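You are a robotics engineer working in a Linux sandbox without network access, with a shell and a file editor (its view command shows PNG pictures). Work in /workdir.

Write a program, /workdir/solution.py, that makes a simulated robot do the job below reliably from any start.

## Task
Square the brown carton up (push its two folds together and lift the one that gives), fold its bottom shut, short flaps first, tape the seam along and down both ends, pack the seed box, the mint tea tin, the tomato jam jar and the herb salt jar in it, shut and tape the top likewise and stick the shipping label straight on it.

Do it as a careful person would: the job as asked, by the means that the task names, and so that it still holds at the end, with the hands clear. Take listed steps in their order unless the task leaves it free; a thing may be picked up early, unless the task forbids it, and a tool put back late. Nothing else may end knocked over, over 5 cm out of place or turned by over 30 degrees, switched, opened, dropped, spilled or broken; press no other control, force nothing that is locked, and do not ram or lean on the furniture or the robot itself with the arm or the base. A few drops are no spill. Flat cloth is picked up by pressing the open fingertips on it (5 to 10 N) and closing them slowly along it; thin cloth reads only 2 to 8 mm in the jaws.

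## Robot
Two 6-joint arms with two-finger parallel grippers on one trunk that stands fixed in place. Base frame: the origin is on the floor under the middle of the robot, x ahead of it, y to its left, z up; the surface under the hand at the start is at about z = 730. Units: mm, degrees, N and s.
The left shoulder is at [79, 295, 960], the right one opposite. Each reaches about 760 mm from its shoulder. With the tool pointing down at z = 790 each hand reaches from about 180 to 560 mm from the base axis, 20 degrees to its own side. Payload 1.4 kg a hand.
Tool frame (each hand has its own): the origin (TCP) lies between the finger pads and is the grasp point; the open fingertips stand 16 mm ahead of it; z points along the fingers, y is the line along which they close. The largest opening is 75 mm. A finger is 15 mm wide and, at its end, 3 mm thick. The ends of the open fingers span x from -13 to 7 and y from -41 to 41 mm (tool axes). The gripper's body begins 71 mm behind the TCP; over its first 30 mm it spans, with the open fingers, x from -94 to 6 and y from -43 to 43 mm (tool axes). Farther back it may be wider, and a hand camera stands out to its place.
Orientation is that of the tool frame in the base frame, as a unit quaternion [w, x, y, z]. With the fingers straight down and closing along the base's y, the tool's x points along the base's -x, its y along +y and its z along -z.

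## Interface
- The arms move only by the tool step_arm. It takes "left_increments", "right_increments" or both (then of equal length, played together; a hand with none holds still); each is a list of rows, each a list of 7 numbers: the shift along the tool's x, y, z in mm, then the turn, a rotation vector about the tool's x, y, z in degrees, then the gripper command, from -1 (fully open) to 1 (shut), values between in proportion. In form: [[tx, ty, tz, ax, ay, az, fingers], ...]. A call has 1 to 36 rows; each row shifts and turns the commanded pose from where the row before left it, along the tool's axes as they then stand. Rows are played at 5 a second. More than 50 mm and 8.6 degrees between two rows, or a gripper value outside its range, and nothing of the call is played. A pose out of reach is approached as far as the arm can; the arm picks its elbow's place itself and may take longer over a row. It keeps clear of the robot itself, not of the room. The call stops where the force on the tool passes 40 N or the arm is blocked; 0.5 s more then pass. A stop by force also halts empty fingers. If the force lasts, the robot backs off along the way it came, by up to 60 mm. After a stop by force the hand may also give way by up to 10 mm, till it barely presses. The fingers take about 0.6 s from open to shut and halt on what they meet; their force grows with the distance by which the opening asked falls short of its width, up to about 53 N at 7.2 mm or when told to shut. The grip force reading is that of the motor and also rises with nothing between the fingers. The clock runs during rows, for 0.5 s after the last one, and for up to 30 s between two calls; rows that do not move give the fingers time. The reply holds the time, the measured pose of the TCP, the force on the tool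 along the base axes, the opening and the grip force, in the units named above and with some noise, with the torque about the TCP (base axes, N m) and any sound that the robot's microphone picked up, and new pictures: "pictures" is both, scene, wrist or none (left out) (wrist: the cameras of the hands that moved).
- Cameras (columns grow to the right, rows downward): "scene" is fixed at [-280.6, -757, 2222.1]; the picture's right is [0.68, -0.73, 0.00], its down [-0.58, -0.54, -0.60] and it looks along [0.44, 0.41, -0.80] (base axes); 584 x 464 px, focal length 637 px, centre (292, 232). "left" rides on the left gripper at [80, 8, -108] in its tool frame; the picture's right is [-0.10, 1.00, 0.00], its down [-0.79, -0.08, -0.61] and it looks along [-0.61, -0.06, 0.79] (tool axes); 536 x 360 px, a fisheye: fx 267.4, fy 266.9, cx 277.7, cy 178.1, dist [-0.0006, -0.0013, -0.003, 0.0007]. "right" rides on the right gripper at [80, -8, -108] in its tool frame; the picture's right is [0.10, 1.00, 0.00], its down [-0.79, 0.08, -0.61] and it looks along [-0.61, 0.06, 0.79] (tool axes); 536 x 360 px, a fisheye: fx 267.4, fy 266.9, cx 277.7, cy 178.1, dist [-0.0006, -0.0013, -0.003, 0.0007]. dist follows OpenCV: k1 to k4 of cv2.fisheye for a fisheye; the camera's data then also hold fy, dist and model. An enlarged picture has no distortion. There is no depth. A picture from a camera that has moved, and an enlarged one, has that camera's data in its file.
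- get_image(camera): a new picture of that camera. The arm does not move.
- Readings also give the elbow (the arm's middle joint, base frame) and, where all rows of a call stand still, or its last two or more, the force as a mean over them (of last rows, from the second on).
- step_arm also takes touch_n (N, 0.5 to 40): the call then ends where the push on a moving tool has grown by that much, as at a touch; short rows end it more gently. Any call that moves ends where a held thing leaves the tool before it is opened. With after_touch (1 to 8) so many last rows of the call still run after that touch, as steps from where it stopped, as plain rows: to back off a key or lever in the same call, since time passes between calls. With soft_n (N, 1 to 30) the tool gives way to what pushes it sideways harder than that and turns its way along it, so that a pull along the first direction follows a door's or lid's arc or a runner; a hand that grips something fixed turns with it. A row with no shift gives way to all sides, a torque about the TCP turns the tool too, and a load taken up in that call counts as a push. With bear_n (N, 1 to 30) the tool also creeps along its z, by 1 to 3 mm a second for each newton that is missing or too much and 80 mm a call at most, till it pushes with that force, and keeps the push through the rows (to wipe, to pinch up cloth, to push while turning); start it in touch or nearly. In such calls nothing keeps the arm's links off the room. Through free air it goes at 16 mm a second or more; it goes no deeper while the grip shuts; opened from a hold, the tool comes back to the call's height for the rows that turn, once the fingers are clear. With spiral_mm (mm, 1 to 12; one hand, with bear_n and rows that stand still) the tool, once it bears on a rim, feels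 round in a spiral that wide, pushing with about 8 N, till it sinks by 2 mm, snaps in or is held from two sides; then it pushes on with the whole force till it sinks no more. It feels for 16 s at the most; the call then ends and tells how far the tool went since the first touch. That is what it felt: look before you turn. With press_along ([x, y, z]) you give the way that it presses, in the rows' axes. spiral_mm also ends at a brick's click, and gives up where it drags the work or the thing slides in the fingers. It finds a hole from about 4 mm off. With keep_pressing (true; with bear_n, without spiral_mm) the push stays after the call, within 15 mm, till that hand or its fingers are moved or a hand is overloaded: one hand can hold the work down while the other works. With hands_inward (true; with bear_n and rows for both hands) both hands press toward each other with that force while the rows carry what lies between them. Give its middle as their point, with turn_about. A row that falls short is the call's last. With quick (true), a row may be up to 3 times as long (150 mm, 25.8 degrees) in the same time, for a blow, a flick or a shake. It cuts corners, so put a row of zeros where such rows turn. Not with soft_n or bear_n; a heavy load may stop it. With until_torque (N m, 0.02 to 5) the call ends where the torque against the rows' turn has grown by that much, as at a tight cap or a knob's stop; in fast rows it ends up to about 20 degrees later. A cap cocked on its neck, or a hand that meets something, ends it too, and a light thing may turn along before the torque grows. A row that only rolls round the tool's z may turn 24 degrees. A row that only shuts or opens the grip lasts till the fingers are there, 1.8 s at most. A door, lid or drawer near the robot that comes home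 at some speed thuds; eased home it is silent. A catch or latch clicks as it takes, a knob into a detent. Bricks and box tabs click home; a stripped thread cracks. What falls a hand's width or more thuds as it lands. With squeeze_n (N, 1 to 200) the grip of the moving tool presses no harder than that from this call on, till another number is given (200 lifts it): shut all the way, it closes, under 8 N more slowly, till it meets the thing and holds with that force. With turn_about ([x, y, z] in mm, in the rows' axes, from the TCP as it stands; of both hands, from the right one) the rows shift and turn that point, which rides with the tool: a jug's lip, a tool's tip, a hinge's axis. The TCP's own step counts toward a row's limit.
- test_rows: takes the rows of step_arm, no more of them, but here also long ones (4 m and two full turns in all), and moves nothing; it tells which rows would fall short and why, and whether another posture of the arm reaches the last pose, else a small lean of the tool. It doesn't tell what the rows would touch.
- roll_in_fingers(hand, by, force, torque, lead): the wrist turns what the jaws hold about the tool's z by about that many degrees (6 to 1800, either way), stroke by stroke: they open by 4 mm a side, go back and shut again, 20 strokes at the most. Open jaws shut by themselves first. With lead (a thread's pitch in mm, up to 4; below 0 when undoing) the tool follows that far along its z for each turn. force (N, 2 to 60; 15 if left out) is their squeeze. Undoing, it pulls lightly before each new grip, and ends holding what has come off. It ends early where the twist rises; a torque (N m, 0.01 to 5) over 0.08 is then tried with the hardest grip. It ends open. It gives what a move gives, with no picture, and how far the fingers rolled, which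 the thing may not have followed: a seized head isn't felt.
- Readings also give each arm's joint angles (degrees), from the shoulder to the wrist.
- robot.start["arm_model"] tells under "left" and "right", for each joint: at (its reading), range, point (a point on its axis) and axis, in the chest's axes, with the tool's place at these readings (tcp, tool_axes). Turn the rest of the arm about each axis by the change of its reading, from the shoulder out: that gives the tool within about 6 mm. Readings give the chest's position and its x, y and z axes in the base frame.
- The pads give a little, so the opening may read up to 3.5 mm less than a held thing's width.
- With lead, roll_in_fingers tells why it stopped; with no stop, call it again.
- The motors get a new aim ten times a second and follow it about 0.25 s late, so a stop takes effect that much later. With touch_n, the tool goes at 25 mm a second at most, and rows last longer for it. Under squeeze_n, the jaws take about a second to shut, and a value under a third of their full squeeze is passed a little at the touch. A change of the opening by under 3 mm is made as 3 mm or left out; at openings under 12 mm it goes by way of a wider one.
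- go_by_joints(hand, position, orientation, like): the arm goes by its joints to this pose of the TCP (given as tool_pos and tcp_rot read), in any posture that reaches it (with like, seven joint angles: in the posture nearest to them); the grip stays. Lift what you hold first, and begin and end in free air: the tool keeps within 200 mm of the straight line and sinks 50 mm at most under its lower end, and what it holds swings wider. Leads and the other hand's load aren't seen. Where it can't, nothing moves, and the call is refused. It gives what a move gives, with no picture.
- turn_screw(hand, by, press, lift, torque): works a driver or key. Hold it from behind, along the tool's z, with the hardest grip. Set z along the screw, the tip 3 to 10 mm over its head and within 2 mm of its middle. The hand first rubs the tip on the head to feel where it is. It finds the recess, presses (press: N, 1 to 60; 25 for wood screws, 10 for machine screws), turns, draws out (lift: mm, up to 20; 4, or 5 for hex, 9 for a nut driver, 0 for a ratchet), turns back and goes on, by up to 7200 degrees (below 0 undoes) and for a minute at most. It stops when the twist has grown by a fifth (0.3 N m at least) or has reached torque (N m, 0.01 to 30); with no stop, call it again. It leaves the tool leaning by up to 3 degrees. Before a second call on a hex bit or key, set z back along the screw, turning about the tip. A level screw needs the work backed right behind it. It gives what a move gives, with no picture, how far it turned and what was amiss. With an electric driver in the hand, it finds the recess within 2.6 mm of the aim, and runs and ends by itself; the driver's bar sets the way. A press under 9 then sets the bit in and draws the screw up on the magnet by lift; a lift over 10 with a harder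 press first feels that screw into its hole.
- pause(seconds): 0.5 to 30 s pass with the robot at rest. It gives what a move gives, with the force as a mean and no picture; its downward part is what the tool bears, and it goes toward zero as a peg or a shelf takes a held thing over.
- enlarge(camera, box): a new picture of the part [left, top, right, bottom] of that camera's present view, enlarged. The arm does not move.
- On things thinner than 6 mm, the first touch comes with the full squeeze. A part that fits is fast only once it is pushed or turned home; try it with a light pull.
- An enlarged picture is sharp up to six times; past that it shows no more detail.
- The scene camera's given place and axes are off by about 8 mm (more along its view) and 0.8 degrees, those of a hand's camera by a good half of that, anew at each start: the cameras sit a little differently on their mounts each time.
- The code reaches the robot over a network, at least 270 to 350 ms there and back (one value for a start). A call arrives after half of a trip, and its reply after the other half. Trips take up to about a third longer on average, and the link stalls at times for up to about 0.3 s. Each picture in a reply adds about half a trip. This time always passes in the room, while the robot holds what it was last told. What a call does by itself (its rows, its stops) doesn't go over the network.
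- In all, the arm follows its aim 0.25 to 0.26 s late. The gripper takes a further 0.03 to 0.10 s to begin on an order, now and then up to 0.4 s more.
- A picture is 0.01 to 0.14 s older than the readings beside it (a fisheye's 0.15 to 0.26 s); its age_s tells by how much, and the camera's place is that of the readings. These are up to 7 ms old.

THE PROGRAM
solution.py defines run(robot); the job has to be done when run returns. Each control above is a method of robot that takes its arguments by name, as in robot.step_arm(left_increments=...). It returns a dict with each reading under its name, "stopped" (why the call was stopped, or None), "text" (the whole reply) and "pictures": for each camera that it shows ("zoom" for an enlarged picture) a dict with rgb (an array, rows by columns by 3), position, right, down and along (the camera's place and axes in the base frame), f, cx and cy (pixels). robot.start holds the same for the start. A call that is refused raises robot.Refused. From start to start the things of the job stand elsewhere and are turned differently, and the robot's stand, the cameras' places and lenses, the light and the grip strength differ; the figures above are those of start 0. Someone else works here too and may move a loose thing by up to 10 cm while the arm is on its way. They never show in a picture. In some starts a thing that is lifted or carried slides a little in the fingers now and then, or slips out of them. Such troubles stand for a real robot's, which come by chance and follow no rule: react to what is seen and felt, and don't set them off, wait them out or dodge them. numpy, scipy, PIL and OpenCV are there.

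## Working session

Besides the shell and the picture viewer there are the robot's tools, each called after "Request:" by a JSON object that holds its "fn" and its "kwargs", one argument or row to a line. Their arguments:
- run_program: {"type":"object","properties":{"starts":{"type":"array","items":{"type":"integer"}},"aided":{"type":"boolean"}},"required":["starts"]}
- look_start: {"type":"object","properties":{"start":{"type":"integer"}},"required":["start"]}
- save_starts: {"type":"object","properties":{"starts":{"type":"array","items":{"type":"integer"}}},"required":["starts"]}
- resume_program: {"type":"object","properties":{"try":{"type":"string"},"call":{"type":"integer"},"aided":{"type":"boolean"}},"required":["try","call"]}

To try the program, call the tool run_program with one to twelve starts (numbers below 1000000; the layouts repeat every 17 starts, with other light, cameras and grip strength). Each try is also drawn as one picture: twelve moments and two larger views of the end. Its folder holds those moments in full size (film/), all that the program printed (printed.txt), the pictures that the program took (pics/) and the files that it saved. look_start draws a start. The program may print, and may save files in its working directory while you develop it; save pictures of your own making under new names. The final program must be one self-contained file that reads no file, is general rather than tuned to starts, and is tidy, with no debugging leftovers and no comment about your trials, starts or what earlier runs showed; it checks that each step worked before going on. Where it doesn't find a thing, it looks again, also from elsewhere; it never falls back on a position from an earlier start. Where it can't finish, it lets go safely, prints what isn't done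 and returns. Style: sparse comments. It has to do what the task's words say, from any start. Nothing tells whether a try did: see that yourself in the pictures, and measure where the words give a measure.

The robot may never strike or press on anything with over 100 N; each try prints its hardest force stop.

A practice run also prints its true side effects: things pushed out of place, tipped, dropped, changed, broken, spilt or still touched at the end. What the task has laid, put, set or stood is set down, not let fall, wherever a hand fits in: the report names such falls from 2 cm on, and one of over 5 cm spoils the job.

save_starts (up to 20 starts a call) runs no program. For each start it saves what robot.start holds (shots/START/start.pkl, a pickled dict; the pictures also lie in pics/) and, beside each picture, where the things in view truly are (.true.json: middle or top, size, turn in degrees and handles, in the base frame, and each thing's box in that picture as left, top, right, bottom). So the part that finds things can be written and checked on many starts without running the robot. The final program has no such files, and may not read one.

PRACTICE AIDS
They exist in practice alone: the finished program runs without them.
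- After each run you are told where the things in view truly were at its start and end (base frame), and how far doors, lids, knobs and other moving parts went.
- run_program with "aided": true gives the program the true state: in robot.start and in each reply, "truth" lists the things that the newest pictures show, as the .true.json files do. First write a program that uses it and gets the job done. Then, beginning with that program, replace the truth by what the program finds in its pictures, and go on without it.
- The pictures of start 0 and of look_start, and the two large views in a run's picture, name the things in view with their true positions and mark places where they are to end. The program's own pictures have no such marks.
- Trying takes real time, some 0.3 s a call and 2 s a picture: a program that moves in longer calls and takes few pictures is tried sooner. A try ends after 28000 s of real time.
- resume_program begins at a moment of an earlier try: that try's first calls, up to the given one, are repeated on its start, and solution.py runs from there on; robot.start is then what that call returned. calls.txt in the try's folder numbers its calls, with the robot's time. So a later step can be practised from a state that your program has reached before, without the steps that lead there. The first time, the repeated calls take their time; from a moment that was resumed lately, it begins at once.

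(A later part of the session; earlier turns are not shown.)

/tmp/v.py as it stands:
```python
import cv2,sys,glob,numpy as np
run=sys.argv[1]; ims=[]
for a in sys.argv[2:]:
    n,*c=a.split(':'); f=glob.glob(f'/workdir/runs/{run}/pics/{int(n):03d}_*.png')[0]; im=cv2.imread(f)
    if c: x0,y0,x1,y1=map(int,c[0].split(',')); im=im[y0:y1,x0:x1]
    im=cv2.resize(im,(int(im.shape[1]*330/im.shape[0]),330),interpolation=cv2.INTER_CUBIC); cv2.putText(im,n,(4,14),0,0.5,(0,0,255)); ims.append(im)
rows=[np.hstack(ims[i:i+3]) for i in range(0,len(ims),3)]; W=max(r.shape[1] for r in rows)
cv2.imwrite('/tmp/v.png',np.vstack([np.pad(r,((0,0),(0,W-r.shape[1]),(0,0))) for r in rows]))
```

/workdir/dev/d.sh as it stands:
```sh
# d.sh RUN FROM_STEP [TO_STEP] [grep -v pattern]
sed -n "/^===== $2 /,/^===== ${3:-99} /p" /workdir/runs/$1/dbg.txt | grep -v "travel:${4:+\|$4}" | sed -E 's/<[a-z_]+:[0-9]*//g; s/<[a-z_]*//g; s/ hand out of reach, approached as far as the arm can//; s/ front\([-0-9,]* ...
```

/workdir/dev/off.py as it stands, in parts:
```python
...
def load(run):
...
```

View /workdir/runs/064_start13/film.png

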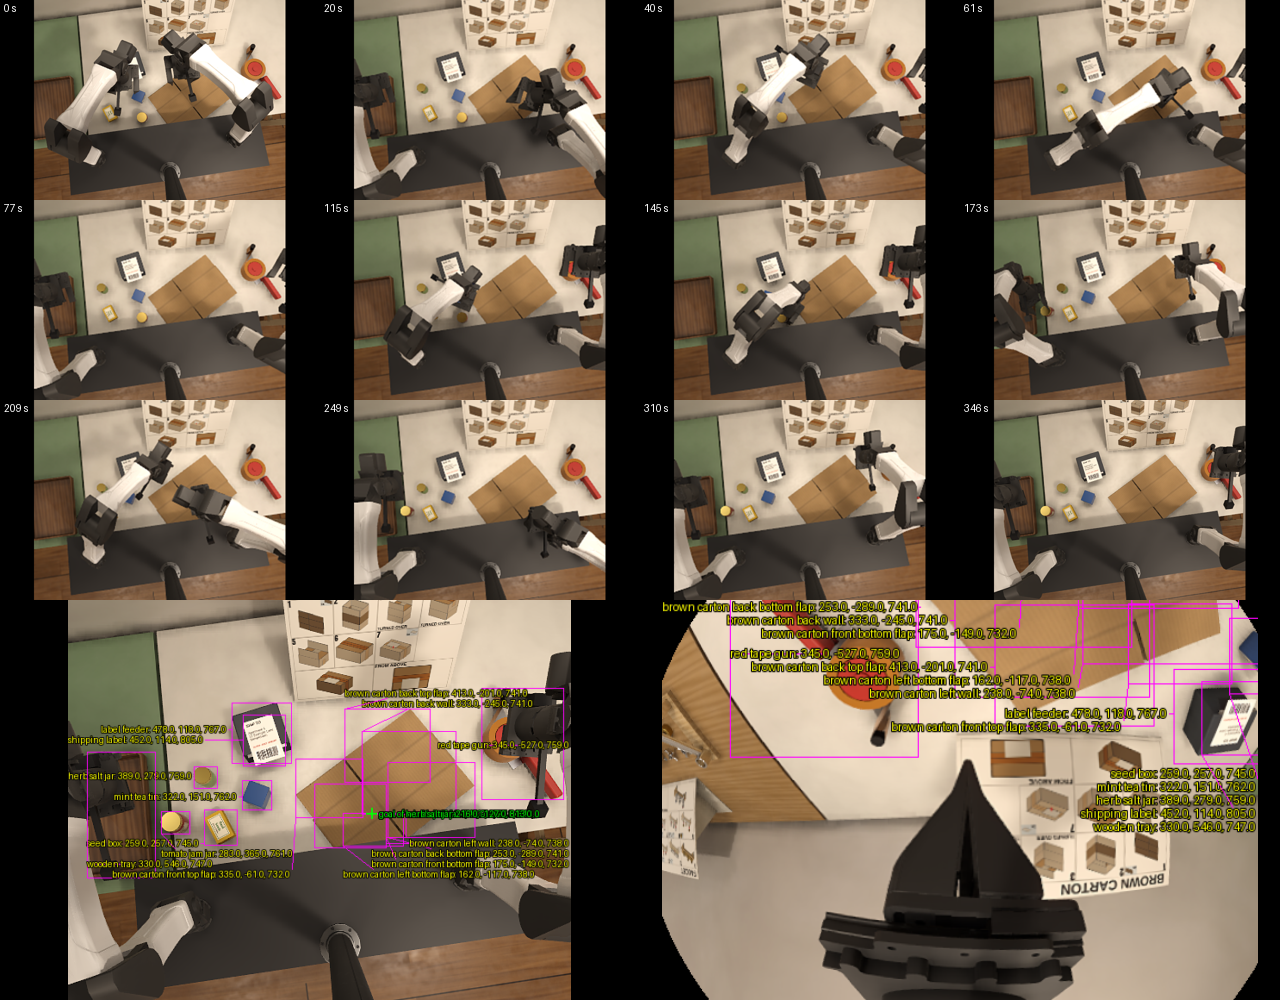

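```bash
cd /workdir; W=150 sh dev/d.sh 064_start13 1 2 'option\|look:\|park:' | cut -c1-150 | head -70; grep STOCK runs/06[1-4]_start*/dbg.txt | cut -c1-60
```

```text
===== 1 square the carton up call 59
place_for (485,-150,0)
  62 t179 drag_flat:1566 L(226,-55,769) f(-1,2,2) w0 R(363,-288,762) f(1,0,1) w0 left: row 3 (row 3: the arm would meet
  63 t180 drag_flat:1567 L(226,-56,770) f(-1,1,1) w0 R(367,-289,760) f(-0,-0,1) w0 left: row 1 (row 1: the arm would meet
  65 t184 drag_flat:1568 L(492,-95,731) f(-0,-1,2) w0 R(401,-297,760) f(-2,0,1) w0 
  66 t187 drag_flat:1569 L(484,-93,801) f(0,-0,-1) w0 R(397,-295,823) f(0,0,-2) w0 
    fit (488,-143,-1,2) q0.09 n22 [2.1 2.2 0.8 1. ] 2
    fit (488,-143,-1,2) q0.07 n23 [2.  1.8 0.7 1. ] 3
    fit (359,-100,-24,3) q0.09 n24 [2.6 2.1 1.  0.9] 3
    fit (377,-122,-27,3) q0.08 n23 [3.8 2.7 1.3 0.9] 3
    fit (358,-102,-24,4) q0.09 n33 [2.8 2.1 0.9 0.8] 4
    fit (359,-99,-24,3) q0.09 n35 [2.5 2.2 0.9 0.8] 4
    fit (377,-125,-28,2) q0.07 n28 [3.1 2.7 1.3 0.8] 4
    fit (357,-101,-24,4) q0.08 n35 [2.8 2.2 0.9 0.7] 5
    fit (382,-135,-25,2) q0.09 n43 [3.3 2.5 1.4 0.7] 5
    fit (351,-218,-56,2) q0.19 n80 [3.5 1.9 2.1 0.8] 5
    fit (340,-217,-61,1) q0.56 n275 [0.8 1.  0.4 0.5] 6
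    fit (382,-135,-24,1) q0.08 n50 [3.2 2.3 1.3 0.7] 6
    fit (360,-99,-24,3) q0.09 n47 [2.5 2.2 0.8 0.7] 6
BOX (340,-217,-61,1) true (294,-175,736) yaw29 sq2 (0,0,0,0,0,0)
place_for (485,-150,0)
  81 t236 drag_flat:1566 L(390,-198,808) f(0,0,2) w0 R(139,-172,865) f(1,-1,1) w0 right: row 1 (row 1: the arm would mee
  83 t238 drag_flat:1567 L(390,-198,807) f(0,0,0) w0 R(138,-173,865) f(2,-0,-0) w0 right: row 1 (row 1: the arm would mee
  86 t241 drag_flat:1568 L(393,-194,802) f(3,-5,-1) w0 R(141,-176,863) f(-2,0,1) w0 right: row 1 (row 1: the arm would mee
  88 t243 drag_flat:1569 L(394,-197,805) f(-3,4,-0) w0 R(141,-176,863) f(-1,-0,-0) w0 right: row 1 (row 1: the arm would mee
    fit (487,-143,-1,2) q0.08 n22 [2.1 2.1 0.8 1. ] 2
    fit (488,-143,-1,2) q0.06 n23 [2.  1.9 0.7 1. ] 3
    fit (350,-109,-27,3) q0.08 n20 [3.3 3.  1.1 1. ] 3
    fit (379,-134,-28,2) q0.07 n19 [3.7 3.7 1.8 1. ] 3
    fit (343,-101,-23,4) q0.10 n30 [3.  2.4 1.  0.8] 4
    fit (350,-108,-27,3) q0.09 n27 [2.8 2.6 1.1 0.8] 4
    fit (334,-82,5,2) q0.09 n32 [7.8 2.1 2.5 0.7] 4
    fit (260,-97,28,1) q0.52 n208 [2.3 1.2 0.7 0.3] 5
    fit (355,-102,-21,2) q0.09 n40 [2.5 1.9 0.9 0.8] 5
    fit (352,-108,-14,3) q0.08 n33 [2.7 2.3 1.1 0.7] 5
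    fit (253,-99,29,2) q1.00 n468 [0.6 0.5 0.2 0.2] 6
    fit (355,-108,-19,2) q0.09 n47 [2.4 2.  0.9 0.7] 6
    fit (355,-82,-14,3) q0.10 n48 [2.6 1.7 0.9 0.7] 6
BOX (253,-99,29,2) true (294,-175,736) yaw29 sq2 (0,0,0,0,0,0,-0)
place_for (485,-150,0)
  103 t296 drag_flat:1566 L(216,-71,777) f(-0,-0,2) w0 R(359,-285,770) f(-0,0,2) w0 left: row 4 (row 4: the arm would meet
  104 t297 drag_flat:1567 L(216,-72,778) f(-0,-0,1) w0 R(361,-284,768) f(0,0,2) w0 left: row 1 (row 1: the arm would meet
  106 t302 drag_flat:1568 L(499,-92,739) f(-2,2,2) w0 R(404,-298,768) f(-2,0,1) w0 
  107 t304 drag_flat:1569 L(487,-90,803) f(1,0,-2) w0 R(402,-295,830) f(-1,0,-2) w0 
    fit (487,-143,-1,2) q0.09 n22 [2.1 2.1 0.8 1. ] 2
    fit (488,-143,-1,2) q0.07 n23 [2.  1.8 0.7 1. ] 3
    fit (358,-105,-22,2) q0.07 n20 [3.3 2.4 1.2 0.9] 3
    fit (369,-125,-24,3) q0.07 n19 [3.6 2.7 1.5 1. ] 3
    fit (491,-140,-2,2) q0.05 n22 [2.7 2.6 1.1 1. ] 4
    fit (359,-105,-22,3) q0.08 n29 [2.7 2.3 1.1 0.8] 4
    fit (389,-140,-31,2) q0.08 n28 [3.8 3.6 1.8 0.8] 4
    fit (352,-98,-20,4) q0.10 n44 [2.3 2.  0.9 0.8] 5
    fit (356,-104,-21,3) q0.09 n41 [2.2 2.1 0.9 0.8] 5
    fit (358,-82,-14,2) q0.09 n43 [2.6 2.  0.9 0.8] 5
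    fit (350,-97,-19,6) q0.08 n43 [2.2 1.9 0.8 0.8] 6
    fit (357,-105,-21,3) q0.09 n45 [2.1 2.1 0.8 0.7] 6
    fit (388,-139,-30,2) q0.07 n38 [3.2 3.1 1.6 0.8] 6
Traceback (most recent call last):
  File "solution.py", line 2192, in develop
    step()
    ~~~~^^
  File "solution.py", line 1608, in square_up
    self.slide_flat()
    ~~~~~~~~~~~~~~~^^
  File "solution.py", line 1577, in slide_flat
    self.locate_lying(goal, 2)
    ~~~~~~~~~~~~~~~~~^^^^^^^^^
  File "solution.py", line 1291, in locate_lying
    return self.locate(*((LYING, np.r_[place[:3], s]) for s in squares), hands=hands)
           ~~~~~~~~~~~^^^^^^^^^^^^^^^^^^^^^^^^^^^^^^^^^^^^^^^^^^^^^^^^^^^^^^^^^^^^^^^
runs/061_start15/dbg.txt:STOCK edge 233 Fit(values=array([  
runs/061_start4/dbg.txt:STOCK edge 228 Fit(values=array([-7.
runs/061_start7/dbg.txt:STOCK edge 218 Fit(values=array([ 14
runs/062_start15/dbg.txt:STOCK edge 233 Fit(values=array([  
runs/062_start4/dbg.txt:STOCK edge 233 Fit(values=array([-7.
runs/062_start7/dbg.txt:STOCK edge 218 Fit(values=array([ 14
runs/063_start13/dbg.txt:STOCK edge 173 Fit(values=array([-1
runs/063_start2/dbg.txt:STOCK edge 333 Fit(values=array([  0
runs/063_start4/dbg.txt:STOCK edge 233 Fit(values=array([-7.
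runs/064_start0/dbg.txt:STOCK edge 233 Fit(values=array([-18
runs/064_start13/dbg.txt:STOCK edge 208 Fit(values=array([-1
runs/064_start8/dbg.txt:STOCK edge 278 Fit(values=array([ -4
```

```bash
cd /workdir; W=150 sh dev/d.sh 064_start0 4 5 'option\|look:\|park:\|fit \|hold_sides\|carry\|take_gun\|put_gun\|lay_gun' | grep -v '^  [0-9]* t[0-9]* lay_tape:19[0-9]* R.*w2[0-9] *$' | cut -c1-150 | head -120
```

```text
===== 4 tape the bottom call 149
place_for (395,-150,31)
BOX (395,-151,33,91,44,88,54,87) true (386,-164,861) yaw29 sq90 (50,0,40,1,87,0,87,1)
place_for (395,-151,33)
NOTE gun (512,-451,30) 0.58 true (486,-473,759) 117
  166 t494 shift_gun:1881 R(459,-501,753) f(1,-0,-5) w22 
NOTE gun (473,-448,48) 1.00 true (451,-469,759) 136
NOTE gun (473,-452,48) 0.51 true (451,-469,759) 136
  177 t520 fetch_gun:1919 R(456,-503,787) f(0,0,-6) w22 
  181 t537 lay_tape:1950 L(356,-99,943) f(0,-1,7) w75 
  182 t540 lay_tape:1951 L(356,-96,913) f(-1,0,15) w40 
        roller (1,-148,-61)
        roller (-0,-120,-57)
  185 t548 lay_tape:1955 R(540,-340,1057) f(1,-2,-6) w22 heard: rip
        roller (1,-122,-11)
  186 t554 lay_tape:1956 R(498,-276,1106) f(2,-2,2) w22 heard: snap, rip
        roller (-2,-92,12)
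  187 t558 lay_tape:1957 R(437,-183,1116) f(2,-1,4) w22 heard: rip, rip
        roller (0,-40,9)
  188 t561 lay_tape:1958 L(359,-101,964) f(-0,0,-1) w40 
  189 t564 lay_tape:1959 L(404,-56,955) f(1,0,0) w0 
  190 t567 lay_tape:1960 L(403,-57,916) f(-0,0,1) w0 
  191 t569 lay_tape:1961 L(402,-57,912) f(3,0,10) w0 
  192 t575 lay_tape:1962 R(299,33,1073) f(0,-3,1) w22 heard: rip, rip, rip, rip, rip
        roller (-1,86,10)
  193 t578 lay_tape:1965 R(272,72,1066) f(-0,-2,-4) w22 heard: rip
        roller (-1,133,2)
  194 t581 lay_tape:1968 R(275,72,1045) f(-3,4,-3) w22 heard: rip
        roller (2,126,-14)
  195 t583 lay_tape:1969 R(275,72,1013) f(-2,4,-2) w22 heard: rip
        roller (1,124,-44)
        roller (1,124,-57)
  197 t588 lay_tape:1973 R(295,39,1030) f(-4,6,-4) w22 heard: snap
        roller (2,123,-54)
        roller (5,159,45)
  199 t597 lay_tape:1977 R(563,-381,1128) f(-3,2,-4) w22 L(405,-57,986) f(0,0,-2) w0 
        roller (-1,-189,47)
NOTE gun (473,-452,48) 1.00 true (451,-471,759) 136
BOX (404,-150,34,91,51,87,63,87) true (396,-163,861) yaw31 sq90 (90,2,90,0,90,0,90,1)
place_for (404,-150,34)
NOTE gun (474,-452,49) 0.53 true (451,-471,759) 136
  215 t638 fetch_gun:1919 R(460,-498,786) f(0,-2,-6) w22 
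  219 t655 lay_tape:1950 L(365,-93,938) f(2,-3,1) w74 
  220 t659 lay_tape:1951 L(356,-84,911) f(-4,6,23) w40 
        roller (-1,-149,-60)
        roller (-0,-118,-56)
  223 t666 lay_tape:1955 R(553,-336,1056) f(1,-1,-5) w22 heard: rip
        roller (1,-121,-11)
  224 t672 lay_tape:1956 R(510,-273,1101) f(2,-2,1) w22 heard: snap, rip
        roller (-3,-91,8)
  225 t677 lay_tape:1957 R(449,-180,1112) f(2,-0,3) w22 heard: rip, rip
        roller (-0,-37,6)
  226 t679 lay_tape:1958 L(372,-98,969) f(-2,4,-2) w40 
  227 t683 lay_tape:1959 L(412,-55,956) f(-1,1,1) w0 
  228 t685 lay_tape:1960 L(410,-56,916) f(-0,0,1) w0 
  229 t687 lay_tape:1961 L(410,-55,912) f(2,-1,7) w0 
  230 t694 lay_tape:1962 R(306,32,1072) f(-0,-2,1) w22 heard: rip, rip, rip, rip
        roller (-0,87,7)
  231 t697 lay_tape:1965 R(281,71,1063) f(-0,-3,-4) w22 heard: rip
        roller (1,132,-0)
        roller (3,123,-15)
  233 t702 lay_tape:1969 R(283,71,1014) f(-3,4,-2) w22 heard: rip
        roller (2,122,-42)
        roller (2,122,-55)
  235 t707 lay_tape:1973 R(304,38,1029) f(-3,6,-4) w22 heard: snap
        roller (4,121,-55)
        roller (6,158,42)
  237 t715 lay_tape:1977 R(580,-377,1127) f(-3,2,-6) w22 L(413,-55,984) f(2,-1,-0) w0 
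        roller (2,-190,45)
NOTE gun (474,-452,49) 1.00 true (448,-474,759) 136
BOX (410,-151,36,91,51,87,68,87) true (402,-166,861) yaw33 sq90 (90,2,90,0,90,0,90,1)
place_for (410,-151,36)
NOTE gun (471,-455,48) 0.54 true (448,-474,759) 136
  253 t757 fetch_gun:1919 R(455,-501,788) f(-0,-1,-5) w22 
  257 t775 lay_tape:1950 L(369,-95,940) f(1,-2,1) w75 
  258 t778 lay_tape:1951 L(361,-86,911) f(-3,4,24) w40 
        roller (2,-148,-60)
        roller (1,-119,-57)
  261 t786 lay_tape:1955 R(565,-331,1058) f(2,-2,-5) w22 heard: rip
        roller (3,-121,-11)
        roller (-2,-92,9)
  263 t796 lay_tape:1957 R(456,-179,1113) f(2,-1,3) w22 heard: snap, rip, rip
        roller (1,-37,7)
  264 t799 lay_tape:1958 L(375,-101,969) f(-2,3,-1) w40 
  265 t802 lay_tape:1959 L(414,-56,956) f(-5,1,-1) w0 
  266 t805 lay_tape:1960 L(412,-57,915) f(-0,0,1) w0 
  267 t806 lay_tape:1961 L(412,-57,911) f(-4,1,7) w0 
  268 t813 lay_tape:1962 R(309,29,1071) f(-0,-2,2) w22 heard: rip, rip, rip, rip, rip
        roller (3,84,8)
  269 t816 lay_tape:1965 R(283,67,1065) f(-1,-7,-3) w22 heard: rip
        roller (3,131,1)
  270 t819 lay_tape:1968 R(283,68,1042) f(-3,5,-3) w22 heard: rip
        roller (5,124,-16)
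  271 t821 lay_tape:1969 R(283,67,1010) f(-2,4,-2) w22 heard: rip
        roller (3,122,-46)
        roller (3,121,-58)
  273 t826 lay_tape:1973 R(306,35,1029) f(-3,6,-4) w22 heard: snap
        roller (6,121,-55)
        roller (7,159,43)
  275 t835 lay_tape:1977 R(591,-373,1126) f(-3,2,-5) w22 L(417,-56,986) f(-6,2,-0) w0 
        roller (1,-190,45)
NOTE gun (471,-455,48) 1.00 true (455,-473,759) 135
BOX (415,-155,37,91,48,87,62,87) true (406,-168,861) yaw34 sq90 (90,2,90,0,90,0,90,1)
Traceback (most recent call last):
  File "solution.py", line 2192, in develop
    step()
    ~~~~^^
  File "solution.py", line 2139, in wrapped
    try: r = f(*a, **k)
             ~^^^^^^^^^
  File "solution.py", line 1991, in tape
    raise Trouble('the tape does not hold')
>.Trouble: the tape does not hold
```

```bash
cd /workdir; python3 - <<'E'
import pickle
s,L=pickle.load(open('runs/064_start13/log.pkl','rb'))
for i in (61,62,64): print(L[i][2]['text'][:900].split('\n')[0:3], len(L[i][1]['left_increments'])); print([l for l in L[i][2]['text'].splitlines() if 'row' in l or 'joint' in l or 'tcp' in l or 'tool_pos' in l])
E
grep -n "BODY" src/*.py | head -3; sed -n 1,45p src/b_arm.py; grep "drag_flat\|slide_flat\|place_for" runs/063_start13/dbg.txt | head -12 | cut -c1-150
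```

```text
['clock: 179.3', 'left_tool_pos: [219.4, -57.2, 786.9]', 'left_tcp_rot: [0.129, 0.491, 0.853, -0.123]'] 3
['left_tool_pos: [219.4, -57.2, 786.9]', 'left_tcp_rot: [0.129, 0.491, 0.853, -0.123]', 'left_joint angles: [64.0, 30.6, 0.0, 112.6, 16.6, 86.7, 4.8]', "left hand out of reach, approached as far as the arm can: row 3 (row 3: the arm would meet the robot's body; short by 14.0 mm and 0.0 degrees)", 'right_tool_pos: [358.2, -295.6, 778.1]', 'right_tcp_rot: [0.169, -0.022, 0.985, -0.013]', 'right_joint angles: [1.9, 17.1, 0.0, 136.7, 6.7, 91.7, -0.9]', "left joints allow a turn about the tool's z of: [40.0, 0.0]", "right joints allow a turn about the tool's z of: [120.0, -120.0]"]
['clock: 180.4', 'left_tool_pos: [219.8, -57.8, 787.0]', 'left_tcp_rot: [0.129, 0.49, 0.853, -0.123]'] 10
['left_tool_pos: [219.8, -57.8, 787.0]', 'left_tcp_rot: [0.129, 0.49, 0.853, -0.123]', 'left_joint angles: [64.0, 30.6, 0.0, 112.6, 16.4, 86.7, 4.8]', "left hand out of reach, approached as far as the arm can: row 1 (row 1: the arm would meet the robot's body; short by 5.0 mm and 0.0 degrees)", 'right_tool_pos: [362.1, -296.0, 776.3]', 'right_tcp_rot: [0.178, -0.022, 0.984, -0.013]', 'right_joint angles: [1.8, 17.6, 0.0, 136.8, 5.2, 91.7, -1.0]', "left joints allow a turn about the tool's z of: [40.0, 0.0]", "right joints allow a turn about the tool's z of: [120.0, -120.0]"]
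['clock: 184.4', 'left_tool_pos: [488.1, -95.7, 748.8]', 'left_tcp_rot: [0.164, 0.326, 0.927, -0.091]'] 10
['left_tool_pos: [488.1, -95.7, 748.8]', 'left_tcp_rot: [0.164, 0.326, 0.927, -0.091]', 'left_joint angles: [41.8, 86.4, 0.0, 14.7, 57.4, 87.6, 3.5]', 'right_tool_pos: [395.6, -304.2, 776.9]', 'right_tcp_rot: [0.188, -0.012, 0.982, -0.017]', 'right_joint angles: [0.3, 22.2, 0.0, 129.8, 6.4, 91.7, -1.4]', "left joints allow a turn about the tool's z of: [30.0, -110.0]", "right joints allow a turn about the tool's z of: [120.0, -120.0]"]
src/b_arm.py:10:BODY = [block((-200, 155), (-440, 440), (600, 885)), block((-105, -25), (-40, 40), (865, 1800))]
src/b_arm.py:226:        least = min((balls[:, 2] - balls[:, 3]).min() - TABLE, clearance(balls, parts + BODY))
src/c_vision.py:67:            for part in BODY:
# ---------------------------------------------------------------- arms

SIDE = {'left': 1.0, 'right': -1.0}
OTHER = {'left': 'right', 'right': 'left'}
Q_LOW, Q_HIGH = vec(-148, -88, 2, -88, 2, -118), vec(173, 118, 175, 88, 178, 118)
JOINT_STIFFNESS = vec(250, 400, 250, 20, 15, 9)  # N m per radian
FRICTION = vec(0.1, 0.22, 0.2, 0.5, 0.55, 0.55)  # degrees by which the joints stay behind
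SAG = vec(0, 2.1, 0, 3.9, 13, 0)  # degrees that the readings miss, per metre of the hand's lever
TIP = vec(0, 0, 16)
BODY = [block((-200, 155), (-440, 440), (600, 885)), block((-105, -25), (-40, 40), (865, 1800))]

# A tool pose, and the force that the tool is to exert at one of its points.
Aim = namedtuple('Aim', 'T force at', defaults=((0, 0, 0), (0, 0, 0)))


def touch(F, place, R, point=TIP, force=(0, 0, 0)):
    """Bring a point of the tool to a place; place, tool axes and force are given in the frame F."""
    return Aim(F @ pose(vec(*place) - R @ point, R), F[:3, :3] @ force, point)


def beads(a, b, radius):
    n = int(np.linalg.norm(np.subtract(b, a)) / radius) + 2
    return np.c_[np.linspace(a, b, n), np.full(n, radius)]


def balls_at(T, balls):
    return np.c_[apply(T, balls[:, :3]), balls[:, 3]]


EMPTY = np.zeros((0, 4))
FINGER = np.array([(3, 12, 4), (-4, 12, 4), (1, 2, 6), (-10, 0, 5), (-1, -12, 8), (-18, -12, 7), (-3, -30, 11),
                   (-22, -28, 10), (-38, -30, 8), (-6, -52, 13), (-30, -50, 13), (-55, -50, 12), (-84, -58, 11)], float)
PALM = np.vstack([beads((-8, y, -77), (-80, y, -77), 16) for y in (-29, 0, 29)]
                 + [beads((-44, 0, -100), (-44, 0, -166), 31), beads((-10, 0, -137), (70, 0, -128), 9), [(87, 0, -120, 19)]])
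WRIST = np.vstack([beads((-74, 0, 0), (-30, 0, 10), 40), beads((0, 0, 0), (0, 0, 68), 32), [(18 * cos(a), 18 * sin(a), 87, 15) for a in range(0, 360, 60)]])


def hand_balls(opening):
    x, z, r = FINGER.T
    return np.vstack([np.c_[x, s * (opening / 2 + 0.8 * r), z, r] for s in (1, -1)] + [PALM])


class Arm:
    def __init__(self, name):
        self.name, s = name, SIDE[name]
place_for (350,-135,16)
  52 t155 travel:433<approach:1514<slide_flat:1537<square_up:1573 R(357,-282,810) f(0,0,1) w0 
  53 t160 travel:433<approach:1514<slide_flat:1537<square_up:1573 L(236,-54,808) f(-1,3,0) w0 
  54 t161 slide_flat:1538<square_up:1573 L(236,-52,764) f(-0,-0,1) w0 R(356,-282,754) f(0,0,2) w0 left hand out of reach, approached as far as the arm
  55 t162 slide_flat:1539<square_up:1573 L(236,-53,764) f(-2,0,2) w0 R(360,-281,752) f(-0,-1,2) w0 left hand out of reach, approached as far as the ar
  56 t163 slide_flat:1540<square_up:1573 L(236,-53,764) f(-0,1,1) w0 R(361,-283,752) f(-3,-0,0) w0 left hand out of reach, approached as far as the ar
  57 t168 slide_flat:1541<square_up:1573 L(343,-87,801) f(-0,-0,-2) w0 R(364,-279,814) f(-0,1,-2) w0 
  58 t173 travel:433<park:878<locate:1257<locate_lying:1524<slide_flat L(283,355,1025) f(1,0,1) w0 
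  59 t176 travel:433<park:878<locate:1257<locate_lying:1524<slide_flat R(249,-303,1039) f(-0,1,-1) w0 
  62 t181 travel:433<look:920<locate:1266<locate_lying:1524<slide_flat R(198,-138,933) f(-0,0,1) w0 
place_for (350,-135,16)
  64 t186 travel:433<approach:1514<slide_flat:1537<square_up:1573 R(301,-233,825) f(-0,1,0) w0 
```

```bash
cd /workdir; W=150 sh dev/d.sh 064_start8 1 5 'option\|look:\|park:\|fit \|hold_sides\|carry\|take_gun\|put_gun\|lay_gun' | grep -v '^  [0-9]* t[0-9]* lay_tape:19[0-9]* R.*w2[0-9] *$' | sed 's/ front([0-9,-]*)//' | cut -c1-140 | head -150
```

```text
===== 1 square the carton up call 81
place_for (454,-134,0)
  84 t234 open_up:1585 L(457,-7,738) f(-1,0,1) w1 R(460,-421,737) f(0,0,1) w0 
  85 t236 open_up:1586 L(455,-6,728) f(1,-0,8) w1 R(458,-420,728) f(-1,0,12) w0 
  86 t239 open_up:1587 L(452,-32,730) f(-4,4,2) w0 
  87 t241 open_up:1588 L(452,-35,731) f(4,4,-2) w0 R(458,-416,729) f(-2,-5,13) w0 
  88 t244 open_up:1589 L(452,-34,777) f(4,3,-2) w0 
  89 t248 open_up:1593 L(448,-41,779) f(-1,24,1) w0 R(458,-411,729) f(-3,-20,15) w0 
  90 t250 open_up:1593 L(447,-42,780) f(-3,28,1) w0 R(456,-409,728) f(-2,-23,15) w0 
!! stopped in row 4 (left hand): the force on the tool passed its limit at 40 N (the readings are from after the stop); the commanded pose i
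  91 t251 open_up:1593 L(445,-36,777) f(2,28,4) w0 R(459,-417,730) f(-3,-25,15) w0 
  92 t253 attempt:1554 L(439,-15,765) f(3,12,-0) w23 R(459,-417,731) f(1,-5,12) w22 
  93 t256 attempt:1557 L(436,1,855) f(-0,-0,-2) w24 
  94 t258 attempt:1557 R(451,-418,821) f(-1,-0,-1) w24 
BOX (443,-126,3,2) true (452,-209,736) yaw2 sq2 (-0,-0,0,0,0,0,0,0)
place_for (443,-126,3)
  103 t286 open_up:1585 L(443,-9,743) f(0,0,1) w0 R(457,-405,737) f(-0,-0,1) w0 
  104 t288 open_up:1586 L(440,-7,729) f(-1,0,4) w0 R(455,-405,728) f(-1,-1,17) w0 
  105 t291 open_up:1587 L(439,-20,731) f(-3,8,1) w0 
  106 t294 open_up:1588 L(438,-22,732) f(3,8,-1) w0 R(455,-402,728) f(-2,-8,17) w0 
  107 t297 open_up:1589 L(438,-22,772) f(3,9,-1) w0 
  108 t300 open_up:1593 L(437,-30,778) f(-2,29,2) w0 R(453,-396,728) f(-2,-21,17) w0 
  109 t302 open_up:1593 L(436,-31,779) f(1,31,3) w0 R(452,-395,727) f(-2,-25,18) w0 
  110 t304 open_up:1593 L(436,-33,780) f(-2,36,4) w0 R(452,-394,727) f(-2,-28,18) w0 
  111 t311 open_up:1596 L(442,-41,742) f(-3,8,-1) w0 R(452,-344,840) f(1,-7,4) w0 
  112 t319 open_up:1598 L(441,-57,847) f(3,7,-3) w0 R(447,-219,875) f(2,-10,2) w0 
  114 t339 open_up:1600 L(444,-26,734) f(-1,1,0) w0 R(454,-315,866) f(-4,0,-1) w0 
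  115 t341 open_up:1601 L(441,21,850) f(1,-0,-2) w0 R(459,-357,929) f(-4,1,-2) w0 
BOX (448,-149,-0,92) true (454,-148,814) yaw0 sq93 (-0,-0,0,0,0,0,0,0)
===== 2 stand it bottom up call 120
place_for (440,-150,0)
  124 t367 raise_tube:1622 L(303,-74,913) f(-0,-0,2) w74 
  125 t370 raise_tube:1623 L(335,-142,900) f(-1,2,1) w74 
  126 t372 raise_tube:1624 L(347,-143,939) f(0,-0,-1) w3 
  127 t377 raise_tube:1626 L(450,-136,1047) f(-4,3,-4) w3 
  128 t380 raise_tube:1627 L(456,-137,1023) f(-0,0,0) w3 
  129 t382 raise_tube:1628 L(456,-139,1022) f(0,-1,1) w24 
  130 t384 raise_tube:1629 L(520,-141,983) f(-6,3,-2) w24 
  131 t386 raise_tube:1630 L(520,-141,983) f(-2,1,0) w45 
  132 t388 raise_tube:1631 L(517,-83,1027) f(4,-2,1) w45 
BOX (423,-133,-1,92,0,3,-4,-0) true (428,-136,861) yaw-1 sq90 (-4,1,0,1,0,0,0,0)
===== 3 fold the bottom shut call 137
place_for (423,-133,-1)
  141 t417 fold_short:1676 L(421,7,965) f(1,0,1) w40 R(422,-274,959) f(0,-0,0) w40 
  142 t422 fold_short:1677 L(424,-80,898) f(0,-1,4) w40 R(423,-189,895) f(-2,1,3) w40 
  143 t425 fold_short:1678 L(423,-38,964) f(3,-2,0) w40 R(421,-230,960) f(0,-0,-1) w40 
  144 t426 rise:382 L(423,-40,1010) f(0,0,-1) w40 R(423,-230,1003) f(-3,2,-1) w40 
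BOX (423,-132,-1,92,-0,58,-5,58) true (428,-134,861) yaw-1 sq91 (-4,1,0,1,54,0,56,0)
place_for (423,-132,-1)
  153 t460 fold_long:1690 L(506,-59,970) f(-3,2,0) w44 R(400,-66,974) f(-2,-0,0) w0 
      pic 154 (428,-134,861) yaw-1 sq91 (-4,1,0,1,54,0,56,0)
  155 t463 fold_long:1691 L(508,-59,970) f(-0,0,1) w3 
      pic 156 (425,-133,861) yaw-1 sq89 (-3,1,0,1,53,0,56,0)
  157 t467 fold_long:1693 L(505,-58,971) f(4,-2,2) w3 R(400,-61,919) f(-1,-2,7) w0 
      pic 158 (426,-129,861) yaw-1 sq88 (0,1,-1,0,85,0,91,0)
  159 t470 fold_long:1694 L(462,-57,955) f(1,3,2) w3 
      pic 160 (428,-129,861) yaw-1 sq88 (44,1,-1,-0,85,0,92,0)
  161 t474 fold_long:1695 R(400,-63,1008) f(1,-0,-2) w0 
      pic 162 (428,-130,862) yaw-1 sq88 (44,1,-1,-0,84,0,91,0)
  163 t478 fold_long:1696 L(449,-58,927) f(-0,1,3) w3 R(452,-149,968) f(0,0,1) w0 
      pic 164 (434,-132,862) yaw0 sq88 (77,2,-1,-0,88,0,89,0)
  165 t481 fold_long:1697 R(449,-151,929) f(1,-2,5) w0 
      pic 166 (435,-132,861) yaw0 sq88 (78,2,-1,-0,88,0,89,0)
  167 t483 fold_long:1698 L(451,-58,931) f(-0,1,1) w14 
      pic 168 (436,-132,861) yaw0 sq88 (77,2,-1,-0,88,0,89,0)
  169 t485 fold_long:1699 L(439,-10,928) f(1,-2,-3) w14 
      pic 170 (435,-131,861) yaw1 sq88 (77,1,-1,-0,88,0,89,0)
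  171 t489 fold_long:1700 R(448,-152,918) f(-1,-0,4) w0 L(342,6,974) f(2,-0,-1) w44 
      pic 172 (435,-131,861) yaw1 sq88 (88,1,-1,-0,90,0,90,0)
  173 t492 fold_long:1705 L(341,-55,969) f(-2,1,0) w44 
      pic 174 (435,-131,861) yaw1 sq88 (88,1,-1,-0,90,0,90,0)
  175 t495 fold_long:1706 L(345,-56,970) f(-1,1,-0) w3 
      pic 176 (434,-131,861) yaw0 sq88 (89,1,-1,-0,90,0,90,0)
  177 t499 fold_long:1708 L(383,-56,958) f(-2,2,1) w3 
      pic 178 (437,-132,862) yaw-1 sq88 (89,1,36,-0,90,0,90,0)
  179 t502 fold_long:1709 R(455,-152,1008) f(-1,0,-1) w0 
      pic 180 (432,-132,864) yaw-2 sq89 (50,1,35,0,86,0,88,0)
  181 t506 fold_long:1710 L(397,-57,929) f(-1,1,2) w3 
      pic 182 (428,-131,865) yaw-2 sq90 (48,1,75,0,89,0,89,0)
  183 t510 fold_long:1711 L(382,-55,952) f(3,-1,-1) w22 
      pic 184 (424,-128,861) yaw-5 sq90 (48,1,40,0,87,0,87,0)
  185 t512 fold_long:1712 L(390,-1,956) f(3,-1,-1) w22 
      pic 186 (424,-128,861) yaw-5 sq90 (48,1,40,0,87,0,87,0)
BOX (419,-125,-5,91,40,87,49,87) true (424,-128,861) yaw-5 sq90 (48,-0,40,0,87,0,87,0)
===== 4 tape the bottom call 191
place_for (440,-120,36)
BOX (443,-118,39,92,42,87,51,87) true (448,-122,861) yaw39 sq90 (48,1,40,0,87,0,87,0)
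place_for (443,-118,39)
NOTE gun (494,-545,6) 0.53 true (494,-550,759) 95
  208 t573 shift_gun:1881 R(427,-558,744) f(-2,1,-6) w22 
NOTE gun (489,-536,32) 1.00 true (487,-534,759) 122
NOTE gun (485,-531,32) 0.57 true (487,-534,759) 122
  219 t599 fetch_gun:1919 R(453,-559,777) f(0,-1,-4) w22 
  223 t616 lay_tape:1950 L(398,-71,948) f(0,-0,5) w75 
  224 t620 lay_tape:1951 L(396,-70,913) f(-1,2,12) w40 
        roller (1,-143,-58)
        roller (5,-125,-57)
  227 t627 lay_tape:1955 R(610,-291,1058) f(4,-3,-5) w22 heard: rip, rip
        roller (4,-126,-12)
        roller (-5,-87,9)
  229 t638 lay_tape:1957 R(487,-146,1113) f(3,-0,2) w22 heard: rip, rip, rip
        roller (-4,-31,7)
  230 t641 lay_tape:1958 L(400,-72,968) f(-0,-0,-2) w40 
  231 t644 lay_tape:1959 L(438,-25,958) f(-0,-0,1) w0 
  232 t647 lay_tape:1960 L(438,-27,917) f(0,0,1) w0 
  233 t648 lay_tape:1961 L(440,-24,910) f(2,-2,6) w0 
  234 t655 lay_tape:1962 R(324,53,1078) f(-0,-2,-0) w22 heard: rip, rip, rip, rip, rip
        roller (-3,94,9)
        roller (-5,130,2)
        roller (-4,122,-5)
        roller (-6,121,-38)
        roller (-6,121,-49)
  239 t668 lay_tape:1973 R(323,57,1036) f(-3,5,-4) w22 heard: snap
        roller (-3,119,-47)
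        roller (-0,161,51)
  241 t677 lay_tape:1977 R(637,-328,1125) f(-4,3,-6) w22 L(440,-26,986) f(-1,0,-1) w0 
        roller (-0,-186,46)
NOTE gun (485,-531,32) 1.00 true (483,-530,759) 122
BOX (451,-117,42,91,90,90,93,90) true (456,-122,861) yaw42 sq90 (90,1,90,1,90,0,90,0)
===== 5 turn the carton upright call 250
```

```bash
cd /workdir; W=150 sh dev/d.sh 064_start8 5 7 'option\|look:\|park:\|fit \|hold_sides\|carry\|swing_round' | sed 's/ front([0-9,-]*)//' | cut -c1-125 | head -120; grep -c "leant" runs/064_start*/dbg.txt; python3 - <<'E'
import pickle
for r in (8,0):
    s,L=pickle.load(open(f'/workdir/runs/064_start{r}/log.pkl','rb'))
    for i,(n,k,rep) in enumerate(L):
        for l in rep['text'].splitlines():
            if any(w in l for w in ('leant','short by','stopped','thud','left the')): print(r,i+1,l[:150])
E
```

```text
===== 5 turn the carton upright call 250
place_for (451,-117,42)
BOX (448,-115,45,92,2,3,3,0) true (455,-118,782) yaw45 sq90 (90,1,90,0,90,0,90,0)
      pic 272 end right
===== 6 pack the items call 271
place_for (455,-120,16)
BOX (459,-119,16,92,1,3,3,0) true (464,-122,782) yaw16 sq90 (90,1,90,0,90,0,90,0)
place_for (459,-119,16)
  285 t808 spread_flaps:1667 L(502,-104,899) f(-0,-0,2) w0 R(406,-134,899) f(1,-1,2) w0 
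  286 t812 spread_flaps:1668 L(544,-94,901) f(-8,2,-1) w0 R(373,-142,897) f(5,1,-0) w0 
  287 t815 spread_flaps:1669 L(515,-100,949) f(1,-0,-1) w0 R(397,-139,947) f(0,1,-1) w0 
BOX (456,-120,15,92,-2,2,-0,-1) true (462,-122,782) yaw15 sq90 (90,-1,90,-1,90,0,90,0)
place_for (456,-120,15)
NOTE seed box (552,246,-326) 0.78 true (560,247,745) 214
  300 t860 transfer:1402 L(560,226,741) f(0,0,1) w68 
  301 t863 transfer:1403 L(563,226,741) f(-0,1,3) w46 
  302 t865 transfer:1407 L(561,228,814) f(1,-2,-2) w46 
  304 t872 set_down:1426 L(333,98,759) f(-0,0,2) w46 
      pic 305 (462,-122,782) yaw15 sq90 (90,-1,90,-1,90,0,90,0)
  306 t874 set_down:1427 L(344,89,748) f(-2,1,8) w46 
      pic 307 (462,-122,782) yaw15 sq90 (90,-1,90,-1,90,0,90,0)
  308 t877 let_loose:1432 L(346,90,749) f(-0,0,-0) w57 
  309 t879 let_loose:1435 L(342,93,822) f(-0,0,-2) w57 
TRANSFER True seed box left ease5.2 53 (550,252,-56) (326,108,-36)
BOX (456,-120,15,92,-2,3,-0,-1) true (462,-122,782) yaw15 sq90 (90,-1,90,-1,90,0,90,0)
NOTE seed box (329,102,-305) 0.63 true (335,101,745) 235
  317 t904 transfer:1402 R(323,109,753) f(-0,-0,1) w68 
  318 t907 transfer:1403 R(323,109,752) f(-2,-3,1) w46 
  319 t909 transfer:1407 R(325,108,826) f(0,2,-2) w46 
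  321 t917 set_down:1426 R(488,-99,781) f(0,0,1) w46 
      pic 322 (462,-122,782) yaw15 sq90 (90,-1,90,-1,90,0,90,0)
  323 t920 set_down:1427 R(488,-100,764) f(-4,-2,7) w46 
      pic 324 (462,-122,782) yaw15 sq90 (90,-1,90,-1,90,0,90,0)
  325 t924 let_loose:1432 R(489,-100,765) f(-1,-0,0) w57 
  326 t927 let_loose:1435 R(493,-104,952) f(0,-0,-2) w57 
TRANSFER True seed box right ease4.4 0 (326,108,-216) (499,-103,105,24)
NOTE tomato jam jar (604,314,-616) 0.65 true (618,315,761) -84
  330 t945 transfer:1402 L(612,305,758) f(0,0,1) w72 
  331 t948 transfer:1403 L(614,308,758) f(1,0,3) w51 
  332 t950 transfer:1407 L(610,308,830) f(1,0,-3) w51 
  334 t957 set_down:1426 L(329,55,781) f(0,1,-0) w51 
      pic 335 (462,-122,782) yaw15 sq90 (90,-1,90,-1,90,0,90,0)
  336 t960 set_down:1427 L(329,57,765) f(-3,2,13) w51 
      pic 337 (462,-122,782) yaw15 sq90 (90,-1,90,-1,90,0,90,0)
  338 t963 let_loose:1432 L(329,57,766) f(-0,0,0) w61 
  339 t965 let_loose:1435 L(333,54,838) f(0,0,-1) w61 
TRANSFER True tomato jam jar left ease5.4 22 (614,316,0) (326,60,3)
BOX (456,-120,15,92,-2,2,-0,-1) true (462,-122,782) yaw15 sq90 (90,-1,90,-1,90,0,90,0)
NOTE tomato jam jar (326,54,-597) 0.50 true (331,55,761) -80
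  347 t996 transfer:1402 R(327,55,780) f(-0,-0,1) w72 
  348 t998 transfer:1403 R(327,54,778) f(-1,-0,1) w50 
  349 t1000 transfer:1407 R(329,55,852) f(-0,-0,-3) w50 
  351 t1010 set_down:1426 R(471,-190,801) f(-1,0,-1) w50 
      pic 352 (462,-122,782) yaw15 sq90 (90,-1,90,-1,90,0,90,0)
  353 t1012 set_down:1427 R(471,-191,786) f(-2,2,7) w50 
      pic 354 (462,-122,782) yaw15 sq90 (90,-1,90,-1,90,0,90,0)
  355 t1016 let_loose:1432 R(471,-190,787) f(0,-0,0) w61 
  356 t1020 let_loose:1435 R(478,-195,975) f(-1,-2,-1) w61 
TRANSFER True tomato jam jar right ease4.9 -26 (326,60,135) (484,-187,105,14)
NOTE mint tea tin (375,214,-20) 0.75 true (384,212,762) 70
  360 t1038 transfer:1402 L(376,207,760) f(0,-0,1) w74 
  361 t1041 transfer:1403 L(377,208,759) f(-2,0,1) w52 
  362 t1043 transfer:1407 L(378,209,833) f(-0,0,-3) w52 
  364 t1047 set_down:1426 L(325,101,783) f(-0,-0,1) w52 
      pic 365 (462,-122,782) yaw15 sq90 (90,-1,90,-1,90,0,90,0)
  366 t1050 set_down:1427 L(326,100,763) f(0,0,0) w52 
      pic 367 (462,-122,782) yaw15 sq90 (90,-1,90,-1,90,0,90,0)
  368 t1052 let_loose:1432 L(326,100,762) f(-1,1,1) w63 
  369 t1054 let_loose:1435 L(326,101,837) f(1,0,-1) w63 
TRANSFER True mint tea tin left ease5.5 0 (376,214,-16) (326,108,-36)
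BOX (456,-120,15,92,-2,3,1,-1) true (462,-122,782) yaw15 sq90 (90,-1,90,-1,90,0,90,0)
NOTE mint tea tin (327,102,-36) 0.86 true (334,100,762) 54
  377 t1082 transfer:1402 R(331,93,767) f(-0,-0,1) w74 
  378 t1085 transfer:1403 R(332,94,766) f(0,2,2) w52 
  379 t1087 transfer:1407 R(333,93,840) f(0,0,-2) w52 
  382 t1103 set_down:1426 R(439,-47,799) f(1,-1,1) w52 
      pic 383 (462,-122,782) yaw15 sq90 (90,-1,90,-1,90,0,90,0)
  384 t1105 set_down:1427 R(440,-48,779) f(-0,0,0) w52 
      pic 385 (462,-122,782) yaw15 sq90 (90,-1,90,-1,90,0,90,0)
  386 t1108 let_loose:1432 R(440,-47,779) f(-0,-0,1) w63 
  387 t1112 let_loose:1435 R(443,-44,970) f(3,2,2) w63 
TRANSFER True mint tea tin right ease5.1 -10 (326,108,144) (445,-43,-75,8)
NOTE herb salt jar (461,186,-46) 0.60 true (469,184,759) 18
  391 t1126 transfer:1402 L(463,179,755) f(-0,0,1) w66 
  392 t1129 transfer:1403 L(463,180,753) f(-1,0,1) w45 
  393 t1131 transfer:1407 L(463,181,829) f(1,0,-3) w45 
  395 t1137 set_down:1426 L(327,69,778) f(-0,0,-0) w45 
      pic 396 (462,-122,782) yaw15 sq90 (90,-1,90,-1,90,0,90,0)
  397 t1139 set_down:1427 L(327,68,757) f(-0,1,-0) w45 
      pic 398 (462,-122,782) yaw15 sq90 (90,-1,90,-1,90,0,90,0)
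  399 t1142 let_loose:1432 L(327,68,757) f(-1,0,0) w55 
  400 t1144 let_loose:1435 L(328,69,832) f(0,0,-1) w55 
TRANSFER True herb salt jar left ease5.5 0 (462,184,330) (326,76,5)
BOX (456,-120,15,92,-1,3,1,-1) true (462,-122,782) yaw15 sq90 (90,-1,90,-1,90,0,90,0)
NOTE herb salt jar (328,68,-397) 0.59 true (331,67,759) 53
  408 t1170 transfer:1402 R(330,61,766) f(-0,-0,1) w66 
  409 t1172 transfer:1403 R(331,62,765) f(1,2,3) w45 
  410 t1174 transfer:1407 R(331,61,838) f(-0,0,-3) w45 
  412 t1184 set_down:1426 R(447,-135,797) f(-0,-0,0) w45 
      pic 413 (462,-122,782) yaw15 sq90 (90,-1,90,-1,90,0,90,0)
  414 t1186 set_down:1427 R(447,-137,777) f(-0,0,-0) w45 
      pic 415 (462,-122,782) yaw15 sq90 (90,-1,90,-1,90,0,90,0)
  416 t1189 let_loose:1432 R(447,-137,776) f(1,0,0) w55 
  417 t1192 let_loose:1435 R(450,-131,966) f(3,1,1) w55 
TRANSFER True herb salt jar right ease4.4 0 (326,76,15) (444,-129,-75,0)
BOX (456,-119,15,91,-1,3,1,1) true (462,-122,782) yaw15 sq90 (90,-1,90,-1,90,0,90,0)
Traceback (most recent call last):
  File "solution.py", line 2190, in develop
    snaps.append((k, call, j.reply['clock'], state_of(j))); dbg('=====', k, what, 'call', call)
                                             ~~~~~~~~^^^
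  File "solution.py", line 2123, in state_of
    b = io.BytesIO(); Pk(b).dump(d); return b.getvalue()
                      ~~~~~~~~~~^^^
_pickle.PicklingError: Can't pickle  '>.Transfer'>: import of module '>' failed

runs/064_start0/dbg.txt:0
runs/064_start13/dbg.txt:0
runs/064_start8/dbg.txt:0
8 91 stopped in row 4 (left hand): the force on the tool passed its limit at 40 N (the readings are from after the stop); the commanded pose is now the mea
8 374 right hand out of reach, approached as far as the arm can: row 33 (row 33: joint 4 at its end (1 is at the shoulder); short by 4.0 mm and 1.0 degrees)
0 269 the left forearm leant on something, up to 10 N
```

View /workdir/runs/064_start8/film.png

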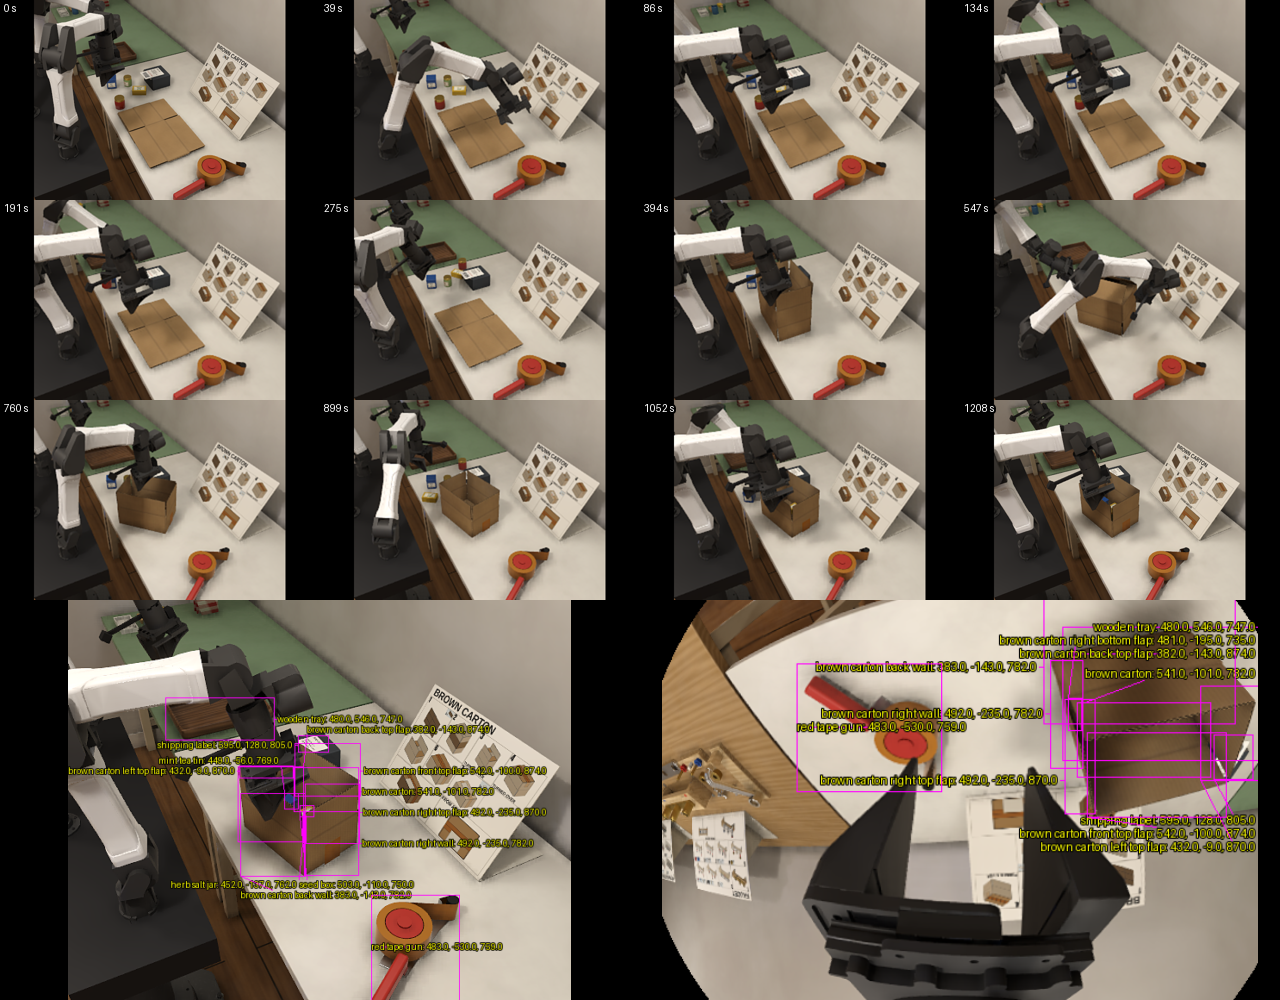

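```bash
cd /workdir; cat dev/v.py | head -20; python3 - <<'E'
import pickle
for r,a,b in ((8,268,275),(8,415,424),(0,199,210),(0,275,288)):
    s,L=pickle.load(open(f'/workdir/runs/064_start{r}/log.pkl','rb'))
    print(r,[(i+1,k.get('camera')) for i,(n,k,rep) in enumerate(L) if a<=i+1<=b and rep.get('pictures')])
E
python3 dev/v.py 064_start8 272 421; cp /tmp/v.png /tmp/v1.png; python3 dev/v.py 064_start0 206 207 208 286
```

```text
# v.py RUN n[:x0,y0,x1,y1] ... : the first picture at or after call n of log.pkl -> /tmp/v.png
import cv2,sys,pickle,numpy as np
ims=[]
for a in sys.argv[1:]:
    if '_start' in a: L=pickle.load(open(f'/workdir/runs/{a}/log.pkl','rb'))[1]; continue
    n,*c=a.split(':'); n=int(n); n+=(n<0)*(len(L)+1)
    while not L[n-1][2].get('pictures'): n+=1
    im=np.ascontiguousarray(np.asarray(list(L[n-1][2]['pictures'].values())[0]['rgb'],np.uint8)[...,::-1])
    if c: x0,y0,x1,y1=map(int,c[0].split(',')); im=im[y0:y1,x0:x1]
    im=cv2.resize(im,(int(im.shape[1]*300/im.shape[0]),300),interpolation=cv2.INTER_AREA if im.shape[0]>300 else cv2.INTER_CUBIC); cv2.putText(im,str(n),(4,14),0,0.5,(0,0,255)); ims.append(im)
rows=[np.hstack(ims[i:i+3]) for i in range(0,len(ims),3)]; W=max(r.shape[1] for r in rows)
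cv2.imwrite('/tmp/v.png',np.vstack([np.pad(r,((0,0),(0,W-r.shape[1]),(0,0))) for r in rows]))
8 [(268, 'left'), (270, 'right'), (272, 'right')]
8 [(415, 'scene'), (419, 'scene'), (420, 'left'), (422, 'right')]
0 [(209, 'scene')]
0 [(285, 'scene'), (286, 'left')]
```

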